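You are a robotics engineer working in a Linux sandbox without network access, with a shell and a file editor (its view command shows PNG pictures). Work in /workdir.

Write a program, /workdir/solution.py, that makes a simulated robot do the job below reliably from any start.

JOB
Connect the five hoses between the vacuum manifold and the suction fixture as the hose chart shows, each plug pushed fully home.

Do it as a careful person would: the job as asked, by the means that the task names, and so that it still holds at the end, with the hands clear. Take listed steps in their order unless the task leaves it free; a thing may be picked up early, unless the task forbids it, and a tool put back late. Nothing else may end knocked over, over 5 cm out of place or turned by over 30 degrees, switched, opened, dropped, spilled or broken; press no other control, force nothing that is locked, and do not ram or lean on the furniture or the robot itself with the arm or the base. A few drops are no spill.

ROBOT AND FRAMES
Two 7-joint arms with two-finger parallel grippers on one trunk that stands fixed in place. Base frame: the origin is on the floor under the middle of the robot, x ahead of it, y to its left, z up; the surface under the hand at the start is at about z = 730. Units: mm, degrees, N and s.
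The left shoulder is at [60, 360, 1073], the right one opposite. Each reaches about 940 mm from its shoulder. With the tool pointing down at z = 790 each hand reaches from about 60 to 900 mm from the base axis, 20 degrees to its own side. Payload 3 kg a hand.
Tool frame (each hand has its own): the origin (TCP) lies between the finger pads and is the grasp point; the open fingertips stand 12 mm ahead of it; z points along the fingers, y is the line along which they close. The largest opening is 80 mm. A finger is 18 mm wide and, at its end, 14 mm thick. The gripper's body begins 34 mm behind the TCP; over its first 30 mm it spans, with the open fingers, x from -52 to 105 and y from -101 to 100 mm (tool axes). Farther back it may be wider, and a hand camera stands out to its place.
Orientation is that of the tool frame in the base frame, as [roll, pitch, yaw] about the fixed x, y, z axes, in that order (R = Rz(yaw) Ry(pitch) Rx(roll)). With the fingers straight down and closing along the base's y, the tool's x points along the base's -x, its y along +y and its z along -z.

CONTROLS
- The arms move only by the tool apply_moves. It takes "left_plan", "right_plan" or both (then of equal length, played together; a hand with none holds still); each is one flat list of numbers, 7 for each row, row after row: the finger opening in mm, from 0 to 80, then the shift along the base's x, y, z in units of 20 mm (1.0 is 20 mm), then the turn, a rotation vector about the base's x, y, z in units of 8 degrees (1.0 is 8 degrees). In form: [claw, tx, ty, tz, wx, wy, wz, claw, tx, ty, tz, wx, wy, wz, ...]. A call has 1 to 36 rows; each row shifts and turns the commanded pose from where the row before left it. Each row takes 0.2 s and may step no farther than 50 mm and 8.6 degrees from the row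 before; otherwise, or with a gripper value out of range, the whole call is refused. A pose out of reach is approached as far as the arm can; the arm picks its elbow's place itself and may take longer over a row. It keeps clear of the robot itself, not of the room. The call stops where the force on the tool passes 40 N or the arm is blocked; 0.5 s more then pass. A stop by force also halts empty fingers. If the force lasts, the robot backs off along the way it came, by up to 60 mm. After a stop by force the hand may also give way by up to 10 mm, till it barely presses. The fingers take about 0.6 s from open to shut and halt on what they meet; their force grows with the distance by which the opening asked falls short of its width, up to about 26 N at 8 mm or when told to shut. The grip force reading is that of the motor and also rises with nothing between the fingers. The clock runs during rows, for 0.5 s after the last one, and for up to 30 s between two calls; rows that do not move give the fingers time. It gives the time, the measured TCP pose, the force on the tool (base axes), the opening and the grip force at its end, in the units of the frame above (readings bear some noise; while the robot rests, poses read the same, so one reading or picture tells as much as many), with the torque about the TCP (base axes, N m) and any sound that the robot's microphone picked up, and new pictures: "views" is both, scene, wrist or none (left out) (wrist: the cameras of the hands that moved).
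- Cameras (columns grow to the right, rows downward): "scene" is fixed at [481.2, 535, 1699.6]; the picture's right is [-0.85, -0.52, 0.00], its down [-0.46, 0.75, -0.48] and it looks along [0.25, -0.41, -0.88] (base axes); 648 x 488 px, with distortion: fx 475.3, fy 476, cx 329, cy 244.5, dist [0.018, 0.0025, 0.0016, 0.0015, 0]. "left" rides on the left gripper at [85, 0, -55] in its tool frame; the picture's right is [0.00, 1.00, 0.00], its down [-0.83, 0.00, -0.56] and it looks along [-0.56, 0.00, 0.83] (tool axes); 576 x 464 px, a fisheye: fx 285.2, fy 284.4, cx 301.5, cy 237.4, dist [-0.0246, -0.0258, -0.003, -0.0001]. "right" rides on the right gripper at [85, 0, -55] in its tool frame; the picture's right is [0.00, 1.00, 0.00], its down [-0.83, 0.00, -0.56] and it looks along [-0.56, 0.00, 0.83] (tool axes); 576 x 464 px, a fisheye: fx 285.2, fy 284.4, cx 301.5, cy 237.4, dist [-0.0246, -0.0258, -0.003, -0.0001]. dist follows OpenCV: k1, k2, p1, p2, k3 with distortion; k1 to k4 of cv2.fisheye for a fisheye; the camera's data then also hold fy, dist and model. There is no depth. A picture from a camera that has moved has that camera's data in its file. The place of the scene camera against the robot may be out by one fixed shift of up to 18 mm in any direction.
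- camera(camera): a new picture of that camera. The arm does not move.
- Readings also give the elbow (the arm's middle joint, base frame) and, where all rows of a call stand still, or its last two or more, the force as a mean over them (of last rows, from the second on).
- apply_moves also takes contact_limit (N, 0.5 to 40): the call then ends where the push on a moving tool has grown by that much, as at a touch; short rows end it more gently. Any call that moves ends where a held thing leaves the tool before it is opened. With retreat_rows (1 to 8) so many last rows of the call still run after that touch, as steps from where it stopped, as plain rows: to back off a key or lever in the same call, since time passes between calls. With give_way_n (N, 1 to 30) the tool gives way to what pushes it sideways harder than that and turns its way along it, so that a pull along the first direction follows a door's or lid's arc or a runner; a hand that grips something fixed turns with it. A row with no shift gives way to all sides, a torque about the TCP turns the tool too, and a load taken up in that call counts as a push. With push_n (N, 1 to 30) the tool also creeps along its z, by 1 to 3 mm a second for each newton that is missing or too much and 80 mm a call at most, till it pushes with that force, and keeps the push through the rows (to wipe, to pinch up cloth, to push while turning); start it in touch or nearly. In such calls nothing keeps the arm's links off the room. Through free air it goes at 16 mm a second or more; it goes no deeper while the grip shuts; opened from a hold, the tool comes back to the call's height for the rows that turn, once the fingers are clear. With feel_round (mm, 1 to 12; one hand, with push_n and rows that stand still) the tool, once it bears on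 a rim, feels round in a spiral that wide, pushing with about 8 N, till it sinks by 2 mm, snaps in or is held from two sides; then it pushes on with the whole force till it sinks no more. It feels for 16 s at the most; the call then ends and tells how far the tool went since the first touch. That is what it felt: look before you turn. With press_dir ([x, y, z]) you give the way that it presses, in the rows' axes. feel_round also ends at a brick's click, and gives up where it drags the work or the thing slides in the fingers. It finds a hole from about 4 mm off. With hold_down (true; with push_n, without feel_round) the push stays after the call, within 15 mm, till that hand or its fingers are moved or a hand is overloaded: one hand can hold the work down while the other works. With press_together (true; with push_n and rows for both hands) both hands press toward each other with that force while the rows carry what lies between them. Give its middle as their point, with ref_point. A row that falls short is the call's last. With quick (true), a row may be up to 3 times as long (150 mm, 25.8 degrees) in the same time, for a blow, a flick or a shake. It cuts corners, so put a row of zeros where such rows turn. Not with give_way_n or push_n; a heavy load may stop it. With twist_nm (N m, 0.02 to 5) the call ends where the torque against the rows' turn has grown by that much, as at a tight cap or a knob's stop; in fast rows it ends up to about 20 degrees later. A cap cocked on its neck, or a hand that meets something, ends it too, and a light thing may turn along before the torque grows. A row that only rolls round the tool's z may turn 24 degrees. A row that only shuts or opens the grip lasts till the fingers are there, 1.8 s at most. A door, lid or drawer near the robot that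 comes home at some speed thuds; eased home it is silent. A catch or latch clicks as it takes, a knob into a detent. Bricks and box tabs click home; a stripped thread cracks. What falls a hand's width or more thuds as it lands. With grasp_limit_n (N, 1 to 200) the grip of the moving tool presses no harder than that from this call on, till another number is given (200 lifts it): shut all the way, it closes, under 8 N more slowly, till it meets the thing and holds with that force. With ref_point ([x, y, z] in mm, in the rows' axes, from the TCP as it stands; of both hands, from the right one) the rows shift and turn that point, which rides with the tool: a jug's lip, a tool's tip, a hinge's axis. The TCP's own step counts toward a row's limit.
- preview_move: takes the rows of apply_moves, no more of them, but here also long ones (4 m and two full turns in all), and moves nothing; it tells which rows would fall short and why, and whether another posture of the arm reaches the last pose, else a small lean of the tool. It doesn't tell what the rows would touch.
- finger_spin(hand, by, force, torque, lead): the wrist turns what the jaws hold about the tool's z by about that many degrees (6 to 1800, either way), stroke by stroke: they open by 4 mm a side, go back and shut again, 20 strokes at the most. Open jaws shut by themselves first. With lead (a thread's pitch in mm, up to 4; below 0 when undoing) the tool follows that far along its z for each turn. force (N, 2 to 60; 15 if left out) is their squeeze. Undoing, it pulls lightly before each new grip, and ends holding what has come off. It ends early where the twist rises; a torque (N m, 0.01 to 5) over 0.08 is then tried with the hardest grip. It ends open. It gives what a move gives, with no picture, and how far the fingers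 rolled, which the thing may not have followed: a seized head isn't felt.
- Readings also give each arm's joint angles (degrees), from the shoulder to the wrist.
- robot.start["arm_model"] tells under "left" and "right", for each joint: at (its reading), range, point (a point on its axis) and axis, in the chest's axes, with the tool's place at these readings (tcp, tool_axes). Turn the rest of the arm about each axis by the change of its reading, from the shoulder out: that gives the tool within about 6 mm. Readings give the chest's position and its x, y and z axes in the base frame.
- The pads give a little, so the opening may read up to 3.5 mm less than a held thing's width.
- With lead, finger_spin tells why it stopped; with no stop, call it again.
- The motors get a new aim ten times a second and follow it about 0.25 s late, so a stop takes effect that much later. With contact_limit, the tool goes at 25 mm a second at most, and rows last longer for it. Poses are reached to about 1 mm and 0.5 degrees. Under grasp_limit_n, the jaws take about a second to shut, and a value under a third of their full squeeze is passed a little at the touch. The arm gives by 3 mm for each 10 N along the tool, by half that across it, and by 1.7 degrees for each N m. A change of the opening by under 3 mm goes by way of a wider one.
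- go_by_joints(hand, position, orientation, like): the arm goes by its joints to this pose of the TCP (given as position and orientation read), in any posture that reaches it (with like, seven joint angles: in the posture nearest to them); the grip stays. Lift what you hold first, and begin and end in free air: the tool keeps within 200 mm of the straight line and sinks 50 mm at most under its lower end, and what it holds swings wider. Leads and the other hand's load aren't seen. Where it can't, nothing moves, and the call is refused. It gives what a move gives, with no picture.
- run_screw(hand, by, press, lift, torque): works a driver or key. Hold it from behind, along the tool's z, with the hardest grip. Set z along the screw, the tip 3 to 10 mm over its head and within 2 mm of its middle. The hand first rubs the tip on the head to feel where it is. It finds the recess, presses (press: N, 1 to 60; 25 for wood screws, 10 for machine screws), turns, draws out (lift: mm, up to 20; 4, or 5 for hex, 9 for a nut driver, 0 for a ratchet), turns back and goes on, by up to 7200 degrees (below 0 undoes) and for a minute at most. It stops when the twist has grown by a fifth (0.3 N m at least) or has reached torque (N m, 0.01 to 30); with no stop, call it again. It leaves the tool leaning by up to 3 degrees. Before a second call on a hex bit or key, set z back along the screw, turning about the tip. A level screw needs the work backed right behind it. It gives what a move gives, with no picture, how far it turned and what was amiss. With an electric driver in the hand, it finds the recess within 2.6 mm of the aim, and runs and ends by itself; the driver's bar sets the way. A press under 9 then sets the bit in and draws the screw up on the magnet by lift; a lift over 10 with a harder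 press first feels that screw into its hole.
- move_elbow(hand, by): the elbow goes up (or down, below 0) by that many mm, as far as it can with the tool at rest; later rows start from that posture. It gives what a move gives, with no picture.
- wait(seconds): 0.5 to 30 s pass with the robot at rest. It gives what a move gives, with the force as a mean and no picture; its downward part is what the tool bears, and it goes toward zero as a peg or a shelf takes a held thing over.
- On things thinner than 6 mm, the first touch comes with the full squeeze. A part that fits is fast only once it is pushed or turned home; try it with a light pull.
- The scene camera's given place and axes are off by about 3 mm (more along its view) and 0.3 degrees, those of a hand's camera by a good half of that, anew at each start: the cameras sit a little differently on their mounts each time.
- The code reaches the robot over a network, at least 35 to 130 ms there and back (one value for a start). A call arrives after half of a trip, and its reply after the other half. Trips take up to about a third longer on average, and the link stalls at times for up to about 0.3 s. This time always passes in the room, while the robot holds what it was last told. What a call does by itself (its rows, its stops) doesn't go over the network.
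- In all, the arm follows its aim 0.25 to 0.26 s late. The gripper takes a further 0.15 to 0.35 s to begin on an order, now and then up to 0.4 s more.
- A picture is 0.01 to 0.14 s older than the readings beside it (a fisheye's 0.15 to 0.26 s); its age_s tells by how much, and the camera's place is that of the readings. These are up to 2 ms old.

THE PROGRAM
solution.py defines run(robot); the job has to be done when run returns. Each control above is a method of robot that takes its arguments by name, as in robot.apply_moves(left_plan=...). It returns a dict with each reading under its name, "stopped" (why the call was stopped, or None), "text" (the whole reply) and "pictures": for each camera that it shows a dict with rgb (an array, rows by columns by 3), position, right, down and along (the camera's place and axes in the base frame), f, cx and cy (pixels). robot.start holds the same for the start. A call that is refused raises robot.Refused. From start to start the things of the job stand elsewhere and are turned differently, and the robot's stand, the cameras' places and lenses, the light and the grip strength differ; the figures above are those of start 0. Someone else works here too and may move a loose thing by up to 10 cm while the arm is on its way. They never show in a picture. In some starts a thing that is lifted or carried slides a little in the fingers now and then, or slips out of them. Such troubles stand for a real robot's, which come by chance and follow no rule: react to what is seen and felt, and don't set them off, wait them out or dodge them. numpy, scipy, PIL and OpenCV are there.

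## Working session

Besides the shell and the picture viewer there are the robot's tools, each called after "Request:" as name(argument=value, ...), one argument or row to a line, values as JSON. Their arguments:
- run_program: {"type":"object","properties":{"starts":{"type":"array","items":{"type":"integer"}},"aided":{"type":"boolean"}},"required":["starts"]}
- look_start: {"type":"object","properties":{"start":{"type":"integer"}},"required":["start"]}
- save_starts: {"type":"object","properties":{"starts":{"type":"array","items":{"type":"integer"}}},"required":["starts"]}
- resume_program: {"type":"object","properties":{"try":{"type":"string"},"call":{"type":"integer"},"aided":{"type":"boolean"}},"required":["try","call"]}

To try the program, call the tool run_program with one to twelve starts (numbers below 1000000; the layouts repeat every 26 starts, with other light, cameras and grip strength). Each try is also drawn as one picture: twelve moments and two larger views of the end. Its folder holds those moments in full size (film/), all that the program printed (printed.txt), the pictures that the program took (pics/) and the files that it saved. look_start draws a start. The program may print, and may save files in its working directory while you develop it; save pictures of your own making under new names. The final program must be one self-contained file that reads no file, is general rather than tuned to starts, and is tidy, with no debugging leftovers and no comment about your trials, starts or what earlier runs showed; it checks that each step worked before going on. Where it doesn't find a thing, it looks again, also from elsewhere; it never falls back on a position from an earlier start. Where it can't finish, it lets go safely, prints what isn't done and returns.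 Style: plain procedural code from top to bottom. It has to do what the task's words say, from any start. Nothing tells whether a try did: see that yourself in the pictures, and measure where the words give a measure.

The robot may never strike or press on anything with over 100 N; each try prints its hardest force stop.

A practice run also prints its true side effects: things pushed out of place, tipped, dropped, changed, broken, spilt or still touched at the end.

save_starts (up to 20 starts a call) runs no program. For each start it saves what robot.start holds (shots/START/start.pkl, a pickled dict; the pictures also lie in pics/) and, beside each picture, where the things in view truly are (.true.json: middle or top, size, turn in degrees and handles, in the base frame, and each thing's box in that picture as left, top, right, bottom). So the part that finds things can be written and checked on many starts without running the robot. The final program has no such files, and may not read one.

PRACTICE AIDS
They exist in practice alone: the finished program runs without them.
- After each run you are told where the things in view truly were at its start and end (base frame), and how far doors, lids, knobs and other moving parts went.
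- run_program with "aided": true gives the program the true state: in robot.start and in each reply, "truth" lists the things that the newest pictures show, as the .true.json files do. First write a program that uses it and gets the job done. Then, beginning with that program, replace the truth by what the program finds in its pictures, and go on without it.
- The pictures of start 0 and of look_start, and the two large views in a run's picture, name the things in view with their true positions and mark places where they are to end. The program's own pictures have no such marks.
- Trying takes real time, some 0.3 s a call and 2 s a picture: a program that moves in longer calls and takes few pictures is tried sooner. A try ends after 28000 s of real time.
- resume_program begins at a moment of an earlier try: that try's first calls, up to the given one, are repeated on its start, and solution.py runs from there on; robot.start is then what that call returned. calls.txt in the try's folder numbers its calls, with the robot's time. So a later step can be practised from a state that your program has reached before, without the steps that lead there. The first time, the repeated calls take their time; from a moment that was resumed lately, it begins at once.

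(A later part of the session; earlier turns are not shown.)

```bash
cd /workdir && cat src/g_act.py src/h_main.py dbg.py
```

```text
# ---------------------------------------------------------------- handling

def let_go(robot, hand):
    """Open the fingers and rise straight up."""
    set_opening(robot, hand, max(arms[hand]["opening"], 25.0))
    shift(robot, hand, max(bench["table"] + TRAVEL_HEIGHT - arms[hand]["aim"][2], 0.0) * UP)


def lower(robot, hand, place, yaw, tilt):
    """Bring the hand down to a pose, the last of the way slowly and no farther than a light touch."""
    move(robot, hand, [(place + 16.0 * UP, yaw, tilt)], step=25.0, settle=2)
    move(robot, hand, [(place, yaw, tilt)], step=3.0, contact_limit=6.0)


def take(robot, grip):
    """Lower the fingers round the thing and shut them. True if they hold something of its width."""
    hand, place, pose = grip["hand"], grip["place"], (grip["yaw"], grip["tilt"])
    arms[hand]["opening"] = grip["opening"]
    move(robot, hand, [(at_height(place, 140.0), *pose)])
    lower(robot, hand, place, *pose)
    if arms[hand]["at"][2] < place[2] + 4.5 and grip["widths"][0] < set_opening(robot, hand, 0.0) < grip["widths"][1]:
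        return True
    let_go(robot, hand)
    return False


def carry(robot, goals, height):
    """Lift what the hands hold and take it over their (place, yaw) goals, turning only away from the blocks.

    A hand that loses its hold lets go and drops out. Gives the hands that got there.
    """
    def away(place):
        distance, sideways, _ = on_bench(place)
        return bench_point(max(distance, 115.0), sideways, height)

    for _ in range(3):
        paths = {}
        for hand, (goal, yaw) in goals.items():
            start, start_yaw, tilt = arms[hand]["aim"], arms[hand]["yaw"], arms[hand]["tilt"]
            paths[hand] = [(at_height(start, height), start_yaw, tilt), (away(start), start_yaw, tilt),
                           (away(goal), yaw, tilt), (at_height(goal, height), yaw, tilt)]
        arrived = move_hands(robot, paths, step=25.0)
        for hand in paths:
            if not holding(hand):
                let_go(robot, hand)
        goals = {hand: goal for hand, goal in goals.items() if holding(hand)}
        if arrived or not goals:
            return list(goals)
    return []


def set_down(robot, hand):
    """Lay down what the hand still holds, where it is, and let go."""
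    arm = arms[hand]
    if holding(hand):
        lower(robot, hand, at_height(arm["aim"], tip_height(arm["tilt"]) + 7.0), arm["yaw"], arm["tilt"])
        let_go(robot, hand)


def aimed_anew(views, end, grip, seated):
    """The grip, set right by the close views; None if it is no longer to be had."""
    near = mark_plugs(near_map(views, grip["place"]))
    if grip["length"] < SLEEVE_HALF:
        plug = locate_plug(views, end["plug"])
        grips = pinch_grips(near, plug, seated) if plug else []
        return next((new for new in grips if new["hand"] == grip["hand"] and abs(new["yaw"] - grip["yaw"]) < 40.0), None)
    across = np.arange(-16.0, 16.1, 1.0)
    points = strip(grip["place"] - grip["aside"], grip["yaw"], np.arange(-6, 7, 2), across)
    ridge = sum(lookup(near_map([view], grip["place"]), end["colour"], points).mean(0) for view in views)
    if ridge.sum() < 5.0:
        return None
    place = grip["place"] + heading(grip["yaw"] + 90.0) * (ridge @ across) / ridge.sum()
    return dict(grip, place=place) if clearance(place, grip["yaw"], 0.0, grip["opening"], seated) > 2.0 else None


def shift_hose(robot, end, grip, goal, yaw, seated):
    """Take a hose by the grip and lay it down at the goal."""
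    hand = grip["hand"]
    make_room(robot, hand, [grip["place"], goal])
    views = close_look(robot, grip)
    grip = views and aimed_anew(views, end, grip, seated)
    if grip and take(robot, grip):
        carry(robot, {hand: (goal, yaw)}, max(60.0 + 0.3 * min(grip["length"], 200.0), grip["place"][2] - bench["table"] + 30.0))
        set_down(robot, hand)


def regrip(robot, grip, goal, yaw):
    """Take a pinched plug to a free place and grip it firmly there, without letting it go. True if that worked."""
    hand = grip["hand"]
    if not carry(robot, {hand: (goal, yaw)}, max(50.0, grip["place"][2] - bench["table"] + 30.0)):
        return False
    lower(robot, hand, at_height(goal, tip_height(0) + 6.5), yaw, 0.0)
    set_opening(robot, hand, 2 * SLEEVE_RADIUS + 3.5)
    place = at_height(goal + (grip["length"] - GRIP_BEHIND) * heading(yaw), tip_height(GRIP_TILT))
    move(robot, hand, [(place + 5.0 * UP, yaw, GRIP_TILT)], settle=2)
    move(robot, hand, [(place, yaw, GRIP_TILT)], step=2.0, contact_limit=6.0)
    return arms[hand]["at"][2] < place[2] + 3.0 and 12.0 < set_opening(robot, hand, 0.0) < 17.5


def pick_up(robot, table, end, ends, seated):
    """Get the plug firmly between the fingers while it lies level on the table. True if that worked."""
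    hand = end["grip"]["hand"]
    make_room(robot, hand, [end["place"], port_of(*end["key"])])
    views = close_look(robot, end["grip"])
    plug = views and locate_plug(views, end["plug"])
    grip = plug and lifting_grip(mark_plugs(near_map(views, plug["place"])), plug, [hand], seated)
    if not grip or not take(robot, grip):
        return False
    if grip["tilt"] == GRIP_TILT and arms[hand]["at"][2] < grip["place"][2] + 2.5:
        return True
    table["free"] = free_distance(table, end)
    moved = dict(end, line=end["line"] + (plug["place"] - end["place"]) * [1, 1, 0])
    goal = best_goal(table, moved, ends, grip, seated, 0.0, False)
    if goal and regrip(robot, grip, *goal[1:]):
        return True
    let_go(robot, hand)
    return False


def push(robot, hand, side, radius):
    """Push the held plug at the block, feeling for the hole. Gives whether it sank in, and whether it snapped home."""
    reply = robot.apply_moves(**{hand + "_plan": [0.0] * 35}, push_n=15.0, feel_round=radius,
                              press_dir=heading(bench[side]["yaw"]).tolist())
    take_reading(hand, reply, True)
    snapped = "snap" in str(reply.get("heard", ""))
    return snapped or "sank" in str(reply["stopped"]), snapped


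def push_again(robot, hand, side, colour, gap):
    """Grip a plug afresh where it stands in its port, which lets it come level, and push. True if it snapped home."""
    yaw = bench[side]["yaw"]
    place = port_of(side, colour) - (SLEEVE_HALF + GRIP_BEHIND + gap) * heading(yaw) + (tip_height(GRIP_TILT) - SLEEVE_RADIUS) * UP
    set_opening(robot, hand, GRIP_OPENING + 2.0)
    if np.linalg.norm(arms[hand]["aim"] - place) > 20.0:
        make_room(robot, hand, [place])
        travel(robot, {hand: (place + 60.0 * UP, yaw, GRIP_TILT)})
        lower(robot, hand, place, yaw, GRIP_TILT)
    else:
        move(robot, hand, [(place, yaw, GRIP_TILT)], step=3.0, contact_limit=6.0)
    return 12.0 < set_opening(robot, hand, 0.0) < 17.5 and push(robot, hand, side, 1.0)[1]


def plug_in(robot, hand, side, colour):
    """Push the held plug into its port and let go of it there. False if it did not go in."""
    arm, yaw = arms[hand], bench[side]["yaw"]
    ahead = heading(yaw)
    touch = port_of(side, colour) - (TIP_END + GRIP_BEHIND) * ahead + arm["over_axis"] * UP
    make_room(robot, hand, [touch])
    if not carry(robot, {hand: (touch - 20.0 * ahead, yaw)}, CARRY_HEIGHT):
        return False
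    for radius in (4.0, 7.0):
        move(robot, hand, [(touch - 20.0 * ahead, yaw, GRIP_TILT)], step=12.0, settle=3)
        move(robot, hand, [(touch - 5.0 * ahead, yaw, GRIP_TILT)], step=4.0, contact_limit=5.0)
        if not holding(hand):
            break
        sank, snapped = push(robot, hand, side, radius)
        if sank and (arm["at"] - touch) @ ahead > 5.0:
            if not snapped:
                push_again(robot, hand, side, colour, 5.0)
            let_go(robot, hand)
            return True
        shift(robot, hand, -((arm["at"] - touch) @ ahead + 20.0) * ahead, step=8.0)
    if holding(hand):
        carry(robot, {hand: (bench_point(270.0, on_bench(touch)[1], 0.0), yaw + SIDE[side] * 45.0)}, CARRY_HEIGHT)
        set_down(robot, hand)
    else:
        let_go(robot, hand)
    return False


def connect(robot, table, chosen, ends, seated):
    """Take up the chosen ends of a hose, one in each hand, and plug them in."""
    taken = {}
    for end in sorted(chosen, key=lambda end: end["grip"]["tilt"]):
        if not pick_up(robot, table, end, ends, seated):
            for hand in taken:
                let_go(robot, hand)
            return
        hand = end["grip"]["hand"]
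        arms[hand]["over_axis"] = arms[hand]["at"][2] - bench["table"] - SLEEVE_RADIUS
        taken[hand] = end
    places = {hand: on_bench(port_of(*end["key"]))[1] for hand, end in taken.items()}
    if len(taken) == 2:
        places["right"] = min(places["right"], places["left"] - HANDS_APART)
    carry(robot, {hand: (bench_point(115.0, places[hand], 0.0), bench["yaw"]) for hand in taken}, CARRY_HEIGHT)
    for hand in HANDS:
        if hand in taken and holding(hand) and plug_in(robot, hand, *taken[hand]["key"]):
            seated.add(taken[hand]["key"])

# ---------------------------------------------------------------- the job

def check_ports(robot, seated):
    """Look at the plugs in the ports and push home any that stand off. Gives those that are home."""
    for round_ in range(4):
        gaps = port_gaps(robot, sorted(seated))
        seated -= {key for key, gap in gaps.items() if gap is None}
        short = [key for key in sorted(seated) if gaps[key] > HOME_GAP]
        if not short or round_ == 3:
            return seated - set(short)
        for side, colour in short:
            push_again(robot, side, side, colour, gaps[side, colour])
            let_go(robot, side)


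def describe_ends(table, seated, tries):
    """All loose ends, each with the hoses that lie over it and the grip, if any, with which it can be connected."""
    ends = [end for colour in COLOURS for end in loose_ends(table, colour, seated)]
    for end in ends:
        end["under"] = crossings(table, end, {other["colour"] for other in ends})
        end["tries"] = tries.get(end["key"], 0)
        hands = [end["side"]]
        if (OTHER[end["side"]], end["colour"]) in seated and within_reach(OTHER[end["side"]], port_of(*end["key"]), bench["yaw"], GRIP_TILT) is not None:
            hands.append(OTHER[end["side"]])
        end["grip"] = end["plug"] and lifting_grip(table, end["plug"], hands, seated)
    return ends


def hose_order(ends):
    """The loose hoses as lists of their ends: a half-connected one first, then the innermost, then the topmost."""
    def rank(hose):
        inner = [on_bench(end["place"])[0] for end in hose if under_loops(end["place"]) > 20.0 or too_near(end["place"]) > 30.0]
        outer = 300.0 + 0.5 * on_bench(hose[0]["line"])[0].mean() + 80.0 * len({colour for end in hose for colour in end["under"]})
        return min(inner, default=outer) - 500.0 * (len(hose) == 1) + 40.0 * max(sum(end["tries"] for end in hose) - 4, 0)

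    hoses = [[end for end in ends if end["colour"] == colour] for colour in COLOURS]
    return sorted((hose for hose in hoses if hose), key=rank)


def next_step(table, ends, seated):
    """What to do next: (ends to connect, None), (the end to shift, its plan) or None."""
    for hose in hose_order(ends):
        in_the_way = [end for end in ends if end["colour"] != hose[0]["colour"] and end["tries"] < 5
                      and (under_loops(end["place"]) > 20.0 or too_near(end["place"]) > 30.0 and not end["grip"])]
        unready = [end for end in hose if not end["grip"] or end["tries"] % 3 == 2]
        if len(hose) == 2 and on_bench(hose[0]["place"])[1] - on_bench(hose[1]["place"])[1] < HANDS_APART:
            unready = hose
        at_edge = [end for end in ends if near_edge(end["line"][:28]).max() > 25.0 and end["tries"] < 5]
        queue = at_edge + sorted(in_the_way + unready, key=lambda end: 150.0 * len(end["under"]) + 40.0 * end["tries"] - on_bench(end["place"])[0])
        for end in queue:
            plan = plan_shift(table, end, ends, seated, end["tries"])
            if plan:
                return [end], plan
        ready = [end for end in hose if end["grip"]]
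        if ready:
            return ready[:1] if unready == hose else ready, None
    return None


def run(robot):
    wake_arms(robot)
    port_views = measure_blocks(robot)
    if port_views is None or not read_chart(robot, port_views):
        print("Not done: no hose is connected, since the ports or the chart could not be read.")
        return
    wanted = {(side, colour) for side in HANDS for colour in COLOURS}
    seated, home, tries, variant = set(), set(), {}, 0
    for _ in range(MAX_STEPS):
        table = survey(robot, variant)
        ends = describe_ends(table, seated, tries)
        step = next_step(table, ends, seated)
        if step is None:
            variant += 1
            if variant > 5:
                break
            continue
        chosen, plan = step
        for end in chosen:
            tries[end["key"]] = end["tries"] + 1
        if plan:
            shift_hose(robot, chosen[0], *plan, seated)
        else:
            connect(robot, table, chosen, ends, seated)
            home = check_ports(robot, seated) if seated else home
        if seated == wanted:
            break
    travel(robot, {hand: survey_pose(hand) for hand in HANDS})
    for side, colour in sorted(wanted - home):
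        print(f"Not done: the {colour} hose is not fully connected to the {'manifold' if side == 'left' else 'fixture'}.")
import pickle as _pk, time as _tm, traceback as _tb
_LOG=[]; _N=[0]; _OUT=[]; _T=[0]; _TRUTH={}; _STATE={}
def _p(*a):
    _OUT.append(' '.join(str(x) for x in a)); open('trace.txt','w').write('\n'.join(_OUT)+'\n')
def _r(v,n=0): return np.round(np.asarray(v,float),n).astype(float if n else int).tolist()
def _b(p,n=0): return _r(on_bench(p),n)
class _Robot:
    def __init__(s,r): s.r=r; s.start=r.start; s.n=0; s.last=None
    def __getattr__(s,k):
        def f(**a):
            s.n+=1; s.last=getattr(s.r,k)(**a); _T[0]=(s.n,s.last.get('t')); return s.last
        return f
_look=look
def look(robot,hand):
    v=_look(robot,hand); _TRUTH[len(_LOG)]=robot.last.get('truth'); _LOG.append((hand,{k:x for k,x in v.items() if k!='tints'},arms[hand]['at'],arms[hand]['at_axes'])); return v
_tr=take_reading
def take_reading(hand,reply,resume):
    miss=np.linalg.norm(measured_pose(hand,reply)[0]-arms[hand]['aim']) if 'aim' in arms[hand] else 0
    _tr(hand,reply,resume); st=reply.get('stopped') or ''
    if (st or miss>8) and 'origin' in bench:
        st=st.split(': ',1)[-1][:60].replace('the force on the tool changed by as much as was asked','touch').split(';')[0]
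        _p('     .',hand,_b(arms[hand]['at'],1),st or 'SHORT %.0f'%miss,*[v for k,v in reply.items() if 'heard' in k or 'went' in k],'F',_r(reply[hand+'_force']),'o',reply[hand+'_opening'])
_sv=survey
def survey(robot,variant):
    t=_sv(robot,variant); _N[0]+=1; _p('SURVEY',_N[0],'view',len(_LOG)-2,'call,t',_T[0]); return t
_ns=next_step
def next_step(table,ends,seated):
    _STATE[_N[0]]=(set(seated),{e['key']:e['tries'] for e in ends})
    _p('  ends',' '.join(e['side'][0]+e['colour'][0]+('?' if not e['plug'] else '-' if not e['grip'] else '' if e['grip']['tilt'] else '^')+'(%d,%d)'%tuple(_b(e['place'])[:2]) for e in ends))
    return _ns(table,ends,seated)
_cn=connect
def connect(robot,table,chosen,ends,seated):
    _p(' connect',chosen[0]['colour'],[(e['side'],e['grip']['hand'],_r(e['grip']['yaw'])) for e in chosen]); _cn(robot,table,chosen,ends,seated)
_sh=shift_hose
def shift_hose(robot,end,grip,goal,yaw,seated):
    _p(' shift',end['key'],grip['hand'],'len',grip['length'],'open',grip['opening'],_b(grip['place']),_r(grip['yaw']),'to',_b(goal)[:2],_r(yaw)); _sh(robot,end,grip,goal,yaw,seated)
_lp=locate_plug
def locate_plug(views,plug):
    r=_lp(views,plug); _p('   located view',len(_LOG)-2,r and (_b(r['place'],1),'moved',_r((r['place']-plug['place'])[:2],1),_r(wrap(r['yaw']-plug['yaw'])))); return r
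_tk=take
def take(robot,grip):
    r=_tk(robot,grip); _p('   take',grip['hand'],r,'tilt',grip['tilt'],'h',_b(grip['place'],1)[2],_SH[0]); _SH[0]=None; return r
_SH=[None]
_so=set_opening
def set_opening(robot,hand,o):
    r=_so(robot,hand,o)
    if o==0: _SH[0]=('shut',r,'at',_b(arms[hand]['at'],1))
    return r
_rg=regrip
def regrip(robot,grip,goal,yaw):
    r=_rg(robot,grip,goal,yaw); _p('   regrip',r,_b(goal)[:2],_r(yaw),_SH[0]); return r
_pu=push
def push(robot,hand,side,radius):
    if radius==4.0: look(robot,hand)
    return _pu(robot,hand,side,radius)
_pi=plug_in
def plug_in(robot,hand,side,colour):
    r=_pi(robot,hand,side,colour); _p('   plug_in',side,colour,r); return r
_pa=push_again
def push_again(robot,hand,side,colour,gap):
    r=_pa(robot,hand,side,colour,gap); _p('   AGAIN',side,colour,r,_SH[0]); return r
_pg=port_gaps
def port_gaps(robot,keys):
    r=_pg(robot,keys); _p('  gaps view',len(_LOG)-2,' '.join(f'{s[0]}{c[0]}:{g}' for (s,c),g in r.items())); return r
_fb=fit_blocks
def fit_blocks(b,v):
    r=_fb(b,v); _p('fit',r); return r
_run=run
def run(robot):
    try: _run(_Robot(robot))
    except Exception: _p('CRASH',_tb.format_exc()); raise
    finally:
        _pk.dump((_LOG,bench,{h:(arms[h]['mount'],arms[h]['wood']) for h in HANDS}),open('log.pkl','wb')); _pk.dump((_TRUTH,_STATE),open('truth.pkl','wb'))
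```

```bash
cd /workdir && cat src/b_ports.py src/c_chart.py dev.py t6.py sv.py st.py tr.sh; ls runs | tail -30; ls runs/012_start5
```

```text
# ---------------------------------------------------------------- the port blocks

def port_places(block):
    """The five ports of a block, from left to right."""
    return block["middle"] + np.arange(2, -3, -1)[:, None] * PORT_PITCH * heading(block["yaw"] + 90.0)


def ring_candidates(view):
    """Places at port height where the view shows a brass ring on a grey face."""
    shade = view["tints"]
    labels, _ = ndimage.label(shade[..., 0] - shade[..., 1] > -0.1)
    found = []
    for number, box in enumerate(ndimage.find_objects(labels), 1):
        rows, columns = np.nonzero(labels[box] == number)
        if not 20 <= len(rows) <= 3000:
            continue
        pixels = np.c_[columns + box[1].start, rows + box[0].start]
        ray = rays(view, pixels.mean(0))
        if ray[2] > -0.1 or ray[0] < 0.1:
            continue
        middle = view["eye"] + ray * (TABLE_GUESS + PORT_HEIGHT - view["eye"][2]) / ray[2]
        fan = rays(view, pixels)
        on_face = view["eye"] + fan * ((middle[0] - view["eye"][0]) / np.maximum(fan[:, 0], 0.01))[:, None]
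        spread = np.sqrt(np.abs(np.linalg.eigvalsh(np.cov(on_face[:, 1:].T))))
        if spread[0] > 0.36 * RING_RADIUS and spread[1] < 0.75 * RING_RADIUS:
            found.append(middle)
    return found


def rows_of_five(rings):
    """Blocks, from left to right, that explain five evenly spaced rings each."""
    rings = np.array(rings).reshape(-1, 3)
    rows = []
    for a in rings:
        for b in rings:
            if abs(np.linalg.norm(a - b) - 4 * PORT_PITCH) < 12 and a[1] - b[1] > 3 * PORT_PITCH:
                block = dict(middle=(a + b) / 2, yaw=float(yaw_of(a - b)) - 90.0)
                miss = np.linalg.norm(port_places(block)[:, None] - rings, axis=2).min(1)
                if miss.max() < 9:
                    rows.append((miss.sum(), block))
    blocks = []
    for _, block in sorted(rows, key=lambda row: row[0]):
        if all(np.linalg.norm(block["middle"] - other["middle"]) > 2 * BLOCK_HALF for other in blocks):
            blocks.append(block)
    return sorted(blocks[:2], key=lambda block: -block["middle"][1])


def ring_pixel(view, place, yaw):
    """Pixel of the centre of the port ring near a place, or None if it is not seen whole."""
    across, scale, reach = heading(yaw - 90.0), 0.25, 10.0
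    steps = np.arange(-14.0 - reach, 14.0 + reach + 0.1, scale)
    pixels = project(view, plane_grid(place, across, -UP, steps, steps))
    inner = pixels[40:-40, 40:-40]
    if not in_clear_view(view, inner).all() or np.ptp(inner[len(inner) // 2], axis=0).max() < 16:
        return None
    patch = np.log(sample(view["rgb"], pixels).astype(np.float32) + 8)
    radius = np.hypot(*np.meshgrid(steps[40:-40], steps[40:-40])).astype(np.float32)
    hole, disc = (1 / (1 + np.exp((edge - radius) / 0.7)) for edge in (4.5, RING_RADIUS))
    match = (cv2.matchTemplate(patch[..., 0], hole, cv2.TM_CCOEFF_NORMED)
             + cv2.matchTemplate(patch[..., 2], disc, cv2.TM_CCOEFF_NORMED)) / 2
    row, column = np.unravel_index(match.argmax(), match.shape)
    if match[row, column] < 0.65 or not (0 < row < len(match) - 1 and 0 < column < len(match) - 1):
        return None
    offset = []
    for (before, peak, after), index in ((match[row, column - 1:column + 2], column), (match[row - 1:row + 2, column], row)):
        offset.append((index + 0.5 * (before - after) / (before - 2 * peak + after)) * scale - reach)
    return project(view, place + offset[0] * across - offset[1] * UP)


def fit_blocks(blocks, views):
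    """Fit the blocks and both camera mounts to the rings in (hand, view) pairs; gives the pixel error."""
    def unpack(x):
        return ([dict(middle=np.array([x[3 * i], x[3 * i + 1], x[6]]), yaw=x[3 * i + 2]) for i in (0, 1)],
                {"left": x[7:13], "right": x[13:19]})

    def errors(x):
        fitted, mounts = unpack(x)
        places = np.vstack([port_places(block) for block in fitted])
        misses = [(project(remount(view, mounts[hand]), places[ports]) - pixels).ravel() / 0.3
                  for hand, view, ports, pixels in seen]
        return np.concatenate(misses + [x[7:] / np.tile([2.0, 2.0, 2.0, 0.25, 0.25, 0.25], 2)])

    x = np.r_[[value for block in blocks for value in (*block["middle"][:2], block["yaw"])],
              blocks[0]["middle"][2], np.zeros(12)]
    for _ in range(2):
        blocks, mounts = unpack(x)
        seen = []
        for hand, view in views:
            view = remount(view, mounts[hand])
            pixels = [ring_pixel(view, place, block["yaw"]) for block in blocks for place in port_places(block)]
            ports = [i for i, pixel in enumerate(pixels) if pixel is not None]
            if ports:
                seen.append((hand, view, ports, np.array([pixels[i] for i in ports])))
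        if any(sum(len(s[2]) for s in seen if s[0] == hand) < 10 for hand in HANDS):
            return None
        fit = least_squares(errors, x, loss="soft_l1", f_scale=2.0)
        x = fit.x
    blocks, mounts = unpack(x)
    for hand, block in zip(HANDS, blocks):
        arms[hand]["mount"] = mounts[hand]
        bench[hand] = block
    bench["table"] = x[6] - PORT_HEIGHT
    bench["origin"] = (blocks[0]["middle"] + blocks[1]["middle"]) / 2 - PORT_HEIGHT * UP
    bench["yaw"] = (blocks[0]["yaw"] + blocks[1]["yaw"]) / 2
    return 0.3 * np.sqrt(np.mean(fit.fun[:-12] ** 2))


def find_blocks(robot):
    """Rough places of both blocks, looking from several poses until they are seen."""
    rings = []
    for x, y, z in ((520, 200, 270), (440, 260, 300), (580, 150, 230), (480, 330, 330)):
        move_hands(robot, {hand: [(np.array([x, 50.0 + SIDE[hand] * y, TABLE_GUESS + z]), 0.0, 10.0)] for hand in HANDS}, settle=2)
        for hand in HANDS:
            rings += ring_candidates(look(robot, hand))
        blocks = rows_of_five(rings)
        if len(blocks) == 2:
            return blocks
    return None


def measure_blocks(robot):
    """Find the ports and calibrate the hand cameras on them. Gives the views of the ports, or None."""
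    blocks = find_blocks(robot)
    if blocks is None:
        return None
    views = []
    for extra in (0.0, 30.0):
        for hand, block in zip(HANDS, blocks):
            other = OTHER[hand]
            aside = blocks[HANDS.index(other)]["middle"] + [-150.0, SIDE[other] * 200.0, 280.0]
            move(robot, other, [(aside, 0.0, 0.0)])
            for yaw, tilt, distance, height in ((0, 48, 80, 90), (45, 15, 130, 110), (0, -20, 70, 115), (-45, 15, 130, 110)):
                yaw = block["yaw"] + SIDE[hand] * yaw
                place = block["middle"] - (distance + extra) * heading(yaw) + height * UP
                move(robot, hand, [(place, yaw, tilt)], settle=3)
                views.append((hand, look(robot, hand)))
        error = fit_blocks(blocks, views)
        if error is not None and error < 0.8:
            return [remount(view, arms[hand]["mount"]) for hand, view in views]
    return None


# ---------------------------------------------------------------- the chart

def glyph(ink, box):
    """The ink in a box, scaled to a fixed height and made ready for correlation."""
    rows, columns = box
    scale = (rows.stop - rows.start) / 32.0
    v, u = np.mgrid[-19.5:20, -13.5:14]
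    pixels = np.stack([(columns.start + columns.stop - 1) / 2 + u * scale, (rows.start + rows.stop - 1) / 2 + v * scale], -1)
    shape = cv2.GaussianBlur(sample(ink, pixels), (0, 0), 0.8)
    return unit((shape - shape.mean()).ravel())


def ink_marks(rgb, window):
    """How dark each pixel is against its surroundings, and the boxes of the dark marks."""
    grey = rgb.astype(np.float32).mean(2) + 1
    ink = 1 - grey / cv2.morphologyEx(grey, cv2.MORPH_CLOSE, np.ones((window, window), np.uint8))
    return ink, ndimage.find_objects(ndimage.label(ink > 0.33)[0])


def port_label(block, place, views):
    """The glyph printed above a port, from the view that shows it largest."""
    points = plane_grid(place, heading(block["yaw"] - 90.0), -UP, np.arange(-14, 14.1, 0.5), np.arange(-38.5, -12.4, 0.5))
    best, largest = None, 0.0
    for view in views:
        pixels = project(view, points)
        size = abs(np.linalg.det([pixels[0, -1] - pixels[0, 0], pixels[-1, 0] - pixels[0, 0]]))
        if size > largest and in_clear_view(view, pixels).all():
            ink, boxes = ink_marks(sample(view["rgb"], pixels), 25)
            boxes = [box for box in boxes if 30 < box[0].stop - box[0].start < 50]
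            if len(boxes) == 1:
                best, largest = glyph(ink, boxes[0]), size
    return best


def chart_rows(view):
    """For each hose colour the two glyphs at the ends of its bar on the chart, or None."""
    wall = bench["origin"] + 300.0 * heading(bench["yaw"])
    points = plane_grid(wall, heading(bench["yaw"] - 90.0), -UP, np.arange(-550, 350, 0.8), np.arange(-600, -40, 0.8))
    pixels = project(view, points)
    clear = in_clear_view(view, pixels)
    shares = colour_shares(sample(view["tints"], pixels))
    bars = {}
    for colour in COLOURS[:4]:
        boxes = ndimage.find_objects(ndimage.label((shares[colour] > 0.6) & clear)[0])
        boxes = [box for box in boxes if box[1].stop - box[1].start > max(100, 4 * (box[0].stop - box[0].start))]
        if len(boxes) != 1:
            return None
        bars[colour] = [(boxes[0][0].start + boxes[0][0].stop) / 2, boxes[0][0].stop - boxes[0][0].start,
                        boxes[0][1].start, boxes[0][1].stop]
    _, height, left, right = np.median(list(bars.values()), 0)
    ink, boxes = ink_marks(sample(view["rgb"], pixels), 31)
    boxes = [box for box in boxes if 0.8 < (box[0].stop - box[0].start) / height < 1.4
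             and box[1].stop - box[1].start < height and clear[box].all()]
    reach = 0.35 * (right - left)
    columns = ([box for box in boxes if left - reach < box[1].stop < left],
               [box for box in boxes if right < box[1].start < right + reach])
    if any(len(column) != len(COLOURS) for column in columns):
        return None
    rows = {}
    for first, second in zip(*columns):
        level = (first[0].start + first[0].stop) / 2
        named = [colour for colour, bar in bars.items() if abs(bar[0] - level) < height / 2]
        rows[named[0] if named else "white"] = (glyph(ink, first), glyph(ink, second))
    return rows if len(rows) == len(COLOURS) else None


def match_chart(rows, labels):
    """For each hand and colour the port whose label the chart names, or None if that is in doubt."""
    best, best_score = None, 0.6
    for columns in ((0, 1), (1, 0)):
        chart, score = {}, 1.0
        for hand, column in zip(HANDS, columns):
            likeness = np.array([[rows[colour][column] @ label for label in labels[hand]] for colour in COLOURS])
            colours, ports = linear_sum_assignment(-likeness)
            chart[hand] = {COLOURS[c]: int(p) for c, p in zip(colours, ports)}
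            score = min(score, likeness[colours, ports].min())
        if score > best_score:
            best, best_score = chart, score
    return best


def read_chart(robot, port_views):
    """Read the chart by matching its glyphs with the labels over the ports. True if that worked."""
    labels = {hand: [port_label(bench[hand], place, port_views) for place in port_places(bench[hand])] for hand in HANDS}
    if any(label is None for hand in HANDS for label in labels[hand]):
        return False
    move(robot, "right", [survey_pose("right")])
    move(robot, "left", [(bench_point(120, 120, 330), bench["yaw"], 20.0)])
    for distance, sideways, height in ((0, 100, 380), (60, 60, 420), (60, 180, 360), (160, 100, 450)):
        move(robot, "left", [(bench_point(distance, sideways, height), bench["yaw"], 52.0)], settle=2)
        rows = chart_rows(look(robot, "left"))
        bench["chart"] = rows and match_chart(rows, labels)
        if bench["chart"]:
            return True
    return False

import glob,pickle,json,sys
for f in sorted(glob.glob('/workdir/src/[a-y]_*.py')): exec(compile(open(f).read(),f,'exec'))
from montage import mont
def load_log(d):
    LOG,b,a=pickle.load(open(f'{d}/log.pkl','rb'))
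    bench.clear(); bench.update(b)
    for h in HANDS: arms[h]=dict(mount=a[h][0],wood=a[h][1])
    out=[]
    for h,v,p,R in LOG:
        v=remount(v,arms[h]['mount']); v['tints']=tints(v['rgb'],arms[h]['wood']); v['hand']=h; v['at']=p; v['at_axes']=R; out.append(v)
    return out
PAL={'red':(255,40,40),'yellow':(255,230,0),'green':(0,200,60),'blue':(60,110,255),'white':(255,255,255),'brass':(170,90,0)}
def draw_table(T,plugs=(),traces=()):
    im=np.zeros(T['seen'].shape+(3,),np.float32)+T['seen'][...,None]*50
    for c,p in PAL.items(): im=im*(1-T[c][...,None])+T[c][...,None]*np.array(p)
    im=im.astype(np.uint8).copy()
    px=lambda p:(int(round(p[1]-T['corner'][1])),int(round(p[0]-T['corner'][0])))
    for p in plugs:
        c=strip(p['place'],p['yaw'],[-16,16],[-11,11])
        cv2.polylines(im,[np.array([px(c[0,0]),px(c[1,0]),px(p['place']+40*heading(p['yaw'])),px(c[1,1]),px(c[0,1])])],True,(255,0,255),1)
    for t in traces:
        for q in t: cv2.circle(im,px(q),1,(0,0,0),-1)
    return im[::-1,::-1].copy()
def truth_of(s):
    return json.load(open(glob.glob(f'shots/{s%26}/pics/*scene.true.json')[0] if glob.glob(f'shots/{s%26}/pics/*scene.true.json') else glob.glob(f'shots/{s%26}/*scene.true.json')[0]))

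def ortho(views,sc=2.6,label=''):
    pts=plane_grid(bench_point(-60,540,8),heading(-90.),heading(180.),np.arange(0,1080,sc),np.arange(0,590,sc))
    a,b=[sample(v['rgb'],project(v,pts))*(200*np.array([1,.87,.7])/arms[v['hand']]['wood']/1.1) for v in views]
    im=np.clip(np.where((on_bench(pts)[1]>0)[...,None],a,b),0,255).astype(np.uint8).copy()
    cv2.putText(im,str(label),(5,im.shape[0]-8),0,0.7,(0,0,0),2)
    return im
def opx(p,sc=2.6):
    q=np.asarray(p)-bench_point(-60,540,8); return int(round(-q[1]/sc)),int(round(-q[0]/sc))
def first_survey(s):
    import re,os
    d=[x for x in (f'runs/010_start{s}',f'runs/011_start{s}',f'runs/006_start{s}') if os.path.exists(x)][0]
    V=load_log(d)
    n=11 if '006' in d else int(re.search(r'SURVEY 1 view (\d+)',open(d+'/trace.txt').read())[1])
    return V[n:n+2]
exec(open('dev.py').read())
import time
def show(views,seated=set(),tries={},label='',sc=2.8):
    table=mark_plugs(table_map(views,bench["origin"][:2]-[530.0,600.0],(730,1300)))
    for h in HANDS: arms[h].update(opening=22.)
    t=time.time(); ends=describe_ends(table,seated,tries); st=next_step(table,ends,seated)
    im=ortho(views,sc,label); P=lambda p:opx(p,sc)
    for e in ends:
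        cv2.circle(im,P(e['place']),9,(255,0,255) if not e['plug'] else (255,0,0) if not e['grip'] else (0,120,0) if e['grip']['tilt'] else (255,140,0),1)
        if e['side']=='left':
            for c,i in e['under'].items(): cv2.circle(im,P(e['line'][i]),3,(0,0,0),1)
    if st and st[1]:
        e=st[0][0]; g,goal,yaw=st[1]
        af=dragged(e['line'],g,goal[None],np.array([yaw-g['yaw']]))[0]
        cv2.polylines(im,[np.array([P(p) for p in af])],False,PAL[e['colour']],1); cv2.circle(im,P(af[0]),4,PAL[e['colour']],-1)
        cv2.arrowedLine(im,P(g['place']),P(goal),(0,0,0),1,tipLength=0.1)
    elif st:
        for e in st[0]: cv2.circle(im,P(e['place']),13,(0,0,0),2)
    return im,time.time()-t,len(ends)
if __name__=='__main__':
    ims=[]
    for s in range(26):
        V=first_survey(s)
        if s==15:
            for v in V: arms[v['hand']]['wood']=wood_colour(v); v['tints']=tints(v['rgb'],arms[v['hand']]['wood'])
        im,t,n=show(V,label=s); im=im[:175].copy(); cv2.putText(im,str(s),(3,20),0,0.7,(0,0,0),2); ims.append(im); print(s,round(t,1),n,end=' | ')
    mont(ims,4,'v/a.png')
# sv.py RUN:1,2,3 RUN:all ... [mm/px] : ortho colour pictures of surveys, with the step that followed
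exec(open('dev.py').read())
import re
sc=float(sys.argv[-1]) if ':' not in sys.argv[-1] else 2.8
ims=[]
for a in [a for a in sys.argv[1:] if ':' in a]:
    r,w=a.split(':'); d='runs/'+r; V=load_log(d); t=open(d+'/trace.txt').read()
    S={int(m[1]):(int(m[2]),m[3]) for m in re.finditer(r'SURVEY (\d+) view (\d+)(.*?)(?=SURVEY|\Z)',t,re.S)}
    which=sorted(S) if w=='all' else [n for p in w.split(',') for n in range(int(p.split('-')[0]),int(p.split('-')[-1])+1)]
    for n in which:
        im=ortho(V[S[n][0]:S[n][0]+2],sc,f"{r.split('start')[1]}#{n}"); P=lambda d_,s_:opx(bench_point(float(d_),float(s_),8),sc)
        for m in re.finditer(r'([lr])(\w)([?^-]?)\((-?\d+),(-?\d+)\)',S[n][1]):
            if m[3]: cv2.circle(im,P(m[4],m[5]),9,{'?':(255,0,255),'-':(255,0,0),'^':(255,140,0)}[m[3]],1)
        m=re.search(r'shift .*?\[(-?\d+), (-?\d+), \d+\] \S+ to \[(-?\d+), (-?\d+)\]',S[n][1])
        if m: cv2.arrowedLine(im,P(m[1],m[2]),P(m[3],m[4]),(0,0,0),1,tipLength=0.15)
        m=re.search(r'connect (\w+)',S[n][1])
        if m: cv2.putText(im,m[1],(90,im.shape[0]-8),0,0.6,(0,0,0),1)
        ims.append(im)
mont(ims,max(1,int(1700//ims[0].shape[1])),'v/a.png')
import sys,glob,re
for d in sorted(sum((glob.glob(f'runs/{a}_start*') for a in sys.argv[1:]),[]),key=lambda d:int(d.split('start')[1])):
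    t=open(d+'/trace.txt').read(); c=lambda p:len(re.findall(p,t))
    g=re.findall(r'gaps view \d+ (.*)',t)
    print(d[5:],'steps',c('SURVEY'),'shift',c(' shift'),'conn',c(' connect'),'takeF',c(r'take \w+ False'),'locNone',c(r'located view \d+ None'),'regr',c('regrip True'),'/',c('regrip '),'in',c(r'plug_in .* True'),'/',c('plug_in'),'again',c(r'AGAIN .* True'),'/',c('AGAIN'),'40N',c('passed its'),'short',c('SHORT'),'left',c('leaves|left the|slip'),'maxgap',max([float(x) for x in re.findall(r':(-?[\d.]+)',g[-1])],default=None) if g else None, 'CRASH'*c('CRASH'))
#!/bin/bash
# tr.sh RUN FROM TO : compact trace
grep -v "touch\|ends\|plug_in.*True\|take.*True\|located view [0-9]* (" runs/$1/trace.txt | grep -v "sank.*snap" | sed 's/SURVEY \([0-9]*\).*/#\1/; s/ open 2[02].0//; s/[(),'"'"']//g; s/ F \[.*//; s/gaps view [0-9]*/gaps/; s/it sank and bears again or is held from two sides/nosnap/; s/the force on the tool passed its limit at 40 N the readings/40N/' | tr '\n' ' ' | sed 's/  */ /g; s/ #/\n#/g' | awk -v a=${2:-1} -v b=${3:-99} '{n=substr($1,2)+0} n>=a&&n<=b' | cut -c1-${4:-260}; echo
007_start7
008_start0
008_start2
008_start21
008_start7
009_start2
010_start1
010_start11
010_start12
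010_start14
010_start3
010_start4
010_start5
010_start6
010_start9
011_start15
011_start16
011_start17
011_start18
011_start19
011_start22
011_start23
011_start24
011_start25
012_start15
012_start16
012_start19
012_start2
012_start5
012_start9
calls.txt
film
film.png
log.pkl
pics
printed.txt
solution.py
trace.txt
truth.pkl
```

```bash
cd /workdir && python3 st.py 012; python3 t6.py; cat runs/012_start5/trace.txt | cut -c1-200 | head -80
```

```text
012_start2 steps 45 shift 38 conn 7 takeF 12 locNone 1 regr 2 / 3 in 10 / 10 again 3 / 7 40N 20 short 6 left 2 maxgap 0.75 
012_start5 steps 16 shift 9 conn 7 takeF 2 locNone 0 regr 1 / 1 in 10 / 10 again 0 / 0 40N 1 short 2 left 0 maxgap 0.0 
012_start9 steps 9 shift 4 conn 5 takeF 0 locNone 0 regr 3 / 3 in 10 / 10 again 2 / 2 40N 0 short 1 left 0 maxgap -0.25 
012_start15 steps 25 shift 17 conn 8 takeF 3 locNone 1 regr 2 / 2 in 10 / 10 again 1 / 1 40N 0 short 4 left 1 maxgap -0.5 
012_start16 steps 26 shift 16 conn 10 takeF 4 locNone 1 regr 3 / 3 in 11 / 11 again 0 / 0 40N 0 short 8 left 0 maxgap 1.25 
012_start19 steps 22 shift 16 conn 6 takeF 3 locNone 0 regr 3 / 3 in 10 / 10 again 3 / 3 40N 1 short 4 left 0 maxgap 1.25 
0 1.8 10 | 1 1.0 10 | 2 1.3 10 | 3 1.2 10 | 4 1.2 10 | 5 1.6 10 | 6 2.0 10 | 7 1.3 10 | 8 1.7 10 | 9 1.4 10 | 10 0.9 10 | 11 0.9 10 | 12 1.5 10 | 13 1.4 10 | 14 1.8 10 | 15 1.5 10 | 16 1.4 10 | 17 2.1 10 | 18 1.7 10 | 19 1.1 10 | 20 1.5 10 | 21 1.4 10 | 22 1.5 10 | 23 1.2 10 | 24 1.0 10 | 25 1.1 10 | fit 0.08861995822241299
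SURVEY 1 view 11 call,t (28, None)
  ends lr(279,345) rr^(200,-180) ly(187,361) ry(123,-166) lg(338,362) rg(308,-167) lb-(93,271) rb-(73,-259) lw^(184,237) rw(175,-294)
 shift ('right', 'yellow') right len 0.0 open 22.0 [123, -166, 14] -85 to [255, -178] -117
   located view 13 ([123.0, -165.6, 8.6], 'moved', [0.4, 0.4], 1)
   take right True tilt 0.0 h 15.1 ('shut', 14.8, 'at', [123.0, -164.5, 14.4])
SURVEY 2 view 15 call,t (44, None)
  ends lr(280,345) rr^(200,-180) ly(180,335) ry(253,-180) lg(338,362) rg(307,-168) lb-(93,271) rb-(73,-259) lw^(184,238) rw(175,-293)
 shift ('left', 'blue') left len 260.0 open 20.0 [86, 13, 12] 88 to [245, -46] 88
   take left True tilt 0.0 h 12.5 ('shut', 5.1, 'at', [86.0, 12.6, 13.5])
SURVEY 3 view 19 call,t (61, None)
  ends lr(280,345) rr^(200,-180) ly(179,335) ry^(251,-181) lg(338,362) rg(307,-168) lb^(154,194) rb-(151,-295) lw^(184,237) rw-(175,-294)
 shift ('right', 'blue') right len 170.0 open 20.0 [235, -150, 12] 84 to [315, -150] 84
   take right True tilt 0.0 h 12.5 ('shut', 5.4, 'at', [236.3, -148.0, 12.3])
     . right [314.8, -148.4, 28.1] touch F [0, 0, 0] o 5.4
SURVEY 4 view 23 call,t (77, None)
  ends lr(279,345) rr^(200,-180) ly(153,315) ry-(327,-183) lg(338,362) rg-(304,-167) lb^(164,175) rb(343,-313) lw^(185,237) rw(209,-290)
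 connect blue [('left', 'left', 58), ('right', 'right', -91)]
   located view 25 ([163.4, 176.6, 8.6], 'moved', [0.1, 1.2], -1)
     . left [162.6, 176.8, 22.9] touch F [0, 1, 2] o 22.3
   take left True tilt 0.0 h 19.0 ('shut', 13.8, 'at', [162.8, 177.1, 22.5])
     . left [126.7, 163.5, 22.5] touch F [0, 1, 0] o 13.7
   regrip True [127, 165] 48 ('shut', 15.0, 'at', [131.5, 161.3, 15.2])
   located view 27 ([347.9, -304.4, 9.7], 'moved', [-5.2, 8.3], -7)
   take right True tilt 18.0 h 14.7 ('shut', 15.1, 'at', [347.6, -299.3, 15.2])
     . left [17.9, 109.8, 46.9] it sank and bears again, or is held from two sides [10.2, 0.1, 0.1] snap F [-1, 1, 0] o 14.9
   plug_in left blue True
     . right [18.6, -154.8, 47.4] it sank and bears again, or is held from two sides [10.3, -0.2, 0.3] snap F [-2, 0, 1] o 15.1
   plug_in right blue True
  gaps view 31 lb:0.0 rb:-0.75
SURVEY 5 view 33 call,t (122, None)
  ends lr(280,345) rr^(200,-180) ly(130,308) ry-(327,-184) lg(338,362) rg-(304,-168) lw^(186,237) rw(208,-290)
 shift ('right', 'yellow') right len 60.0 open 20.0 [309, -127, 12] 74 to [357, -115] 62
   take right True tilt 0.0 h 12.5 ('shut', 5.4, 'at', [308.5, -127.5, 13.1])
SURVEY 6 view 37 call,t (138, None)
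  ends lr(280,345) rr^(200,-180) ly(120,290) ry-(403,-166) lg(342,360) rg(368,-154) lw(185,237) rw(208,-290)
 shift ('right', 'yellow') right len 100.0 open 20.0 [341, -89, 12] 55 to [293, -125] 71
   take right True tilt 0.0 h 12.5 ('shut', 5.7, 'at', [342.6, -88.2, 12.4])
SURVEY 7 view 41 call,t (154, None)
  ends lr(279,345) rr^(200,-180) ly(131,284) ry-(332,-206) lg(331,323) rg-(310,-194) lw(185,237) rw(208,-290)
 shift ('right', 'yellow') right len 80.0 open 20.0 [299, -134, 12] 82 to [371, -98] 86
   take right True tilt 0.0 h 12.5 ('shut', 6.7, 'at', [300.8, -134.2, 12.8])
SURVEY 8 view 45 call,t (170, None)
  ends lr(280,345) rr^(200,-180) ly(119,271) ry-(397,-175) lg-(310,367) rg-(369,-161) lw(186,237) rw(208,-291)
 shift ('right', 'yellow') left len 250.0 open 20.0 [289, 49, 12] 63 to [359, 89] 63
   take left True tilt 0.0 h 12.5 ('shut', 5.2, 'at', [289.8, 49.5, 12.3])
SURVEY 9 view 49 call,t (187, None)
  ends lr(280,345) rr^(200,-180) ly(149,271) ry(441,-143) lg-(310,366) rg(368,-161) lw^(183,233) rw(207,-291)
 connect white [('left', 'left', 80), ('right', 'right', -104)]
   located view 51 ([183.7, 234.5, 11.0], 'moved', [-0.9, 1.7], 5)
     . left [182.0, 235.0, 23.2] touch F [-1, 0, 3] o 22.5
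     . left [180.4, 234.2, 27.9] the force on the tool passed its limit at 40 N (the readings F [0, -2, 2] o 0.3
   take left False tilt 0.0 h 19.0 ('shut', 0.3, 'at', [180.4, 234.2, 27.9])
  gaps view 53 lb:0.25 rb:-0.75
SURVEY 10 view 55 call,t (204, None)
  ends lr(280,345) rr^(200,-180) ly(195,311) ry-(341,57) lg-(310,366) rg(368,-161) lw(176,235) rw(204,-294)
 connect white [('left', 'left', 86), ('right', 'right', -101)]
   located view 57 ([176.1, 236.0, 10.1], 'moved', [-0.4, 0.9], 0)
   take left True tilt 18.0 h 14.7 ('shut', 15.2, 'at', [176.1, 230.7, 15.4])
   located view 59 ([203.8, -292.8, 9.1], 'moved', [0.3, 1.0], 0)
   take right True tilt 18.0 h 14.7 ('shut', 14.8, 'at', [202.5, -285.9, 14.6])
     . left [19.3, 65.3, 48.4] it sank and bears again, or is held from two sides [6.1, 0.2, 0.7] snap F [-1, 0, 0] o 15.2
   plug_in left white True
     . right [19.8, -244.7, 46.5] it sank and bears again, or is held from two sides [6.5, 0.3, 0.2] snap F [-1, -1, -2] o 14.8
   plug_in right white True
  gaps view 63 lb:0.0 lw:0.25 rb:-0.75 rw:-1.25
SURVEY 11 view 65 call,t (243, None)
  ends lr(277,342) rr(246,-187) ly(198,312) ry?(466,-144) lg(311,366) rg(368,-160)
 shift ('right', 'yellow') right len 40.0 open 20.0 [447, -109, 12] 59 to [315, -169] 96
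   take right True tilt 0.0 h 12.5 ('shut', 5.0, 'at', [449.6, -107.1, 12.5])
SURVEY 12 view 69 call,t (259, None)
  ends lr(277,342) rr(246,-187) ly(194,298) ry(312,-210) lg-(310,366) rg(368,-160)
 shift ('left', 'green') left len 40.0 open 20.0 [312, 326, 12] 89 to [336, 338] 95
   take left True tilt 0.0 h 12.5 ('shut', 5.2, 'at', [313.0, 326.2, 12.5])
SURVEY 13 view 73 call,t (275, None)
  ends lr(277,342) rr(246,-187) ly(195,297) ry(312,-210) lg(337,379) rg(370,-151)
 connect green [('left', 'left', 91), ('right', 'right', -97)]
   located view 75 ([337.4, 377.3, 9.7], 'moved', [-0.5, -1.6], 1)
   take left True tilt 18.0 h 14.7 ('shut', 14.7, 'at', [337.9, 372.8, 16.3])
   located view 77 ([369.8, -151.9, 8.4], 'moved', [-0.0, -1.2], 3)
```

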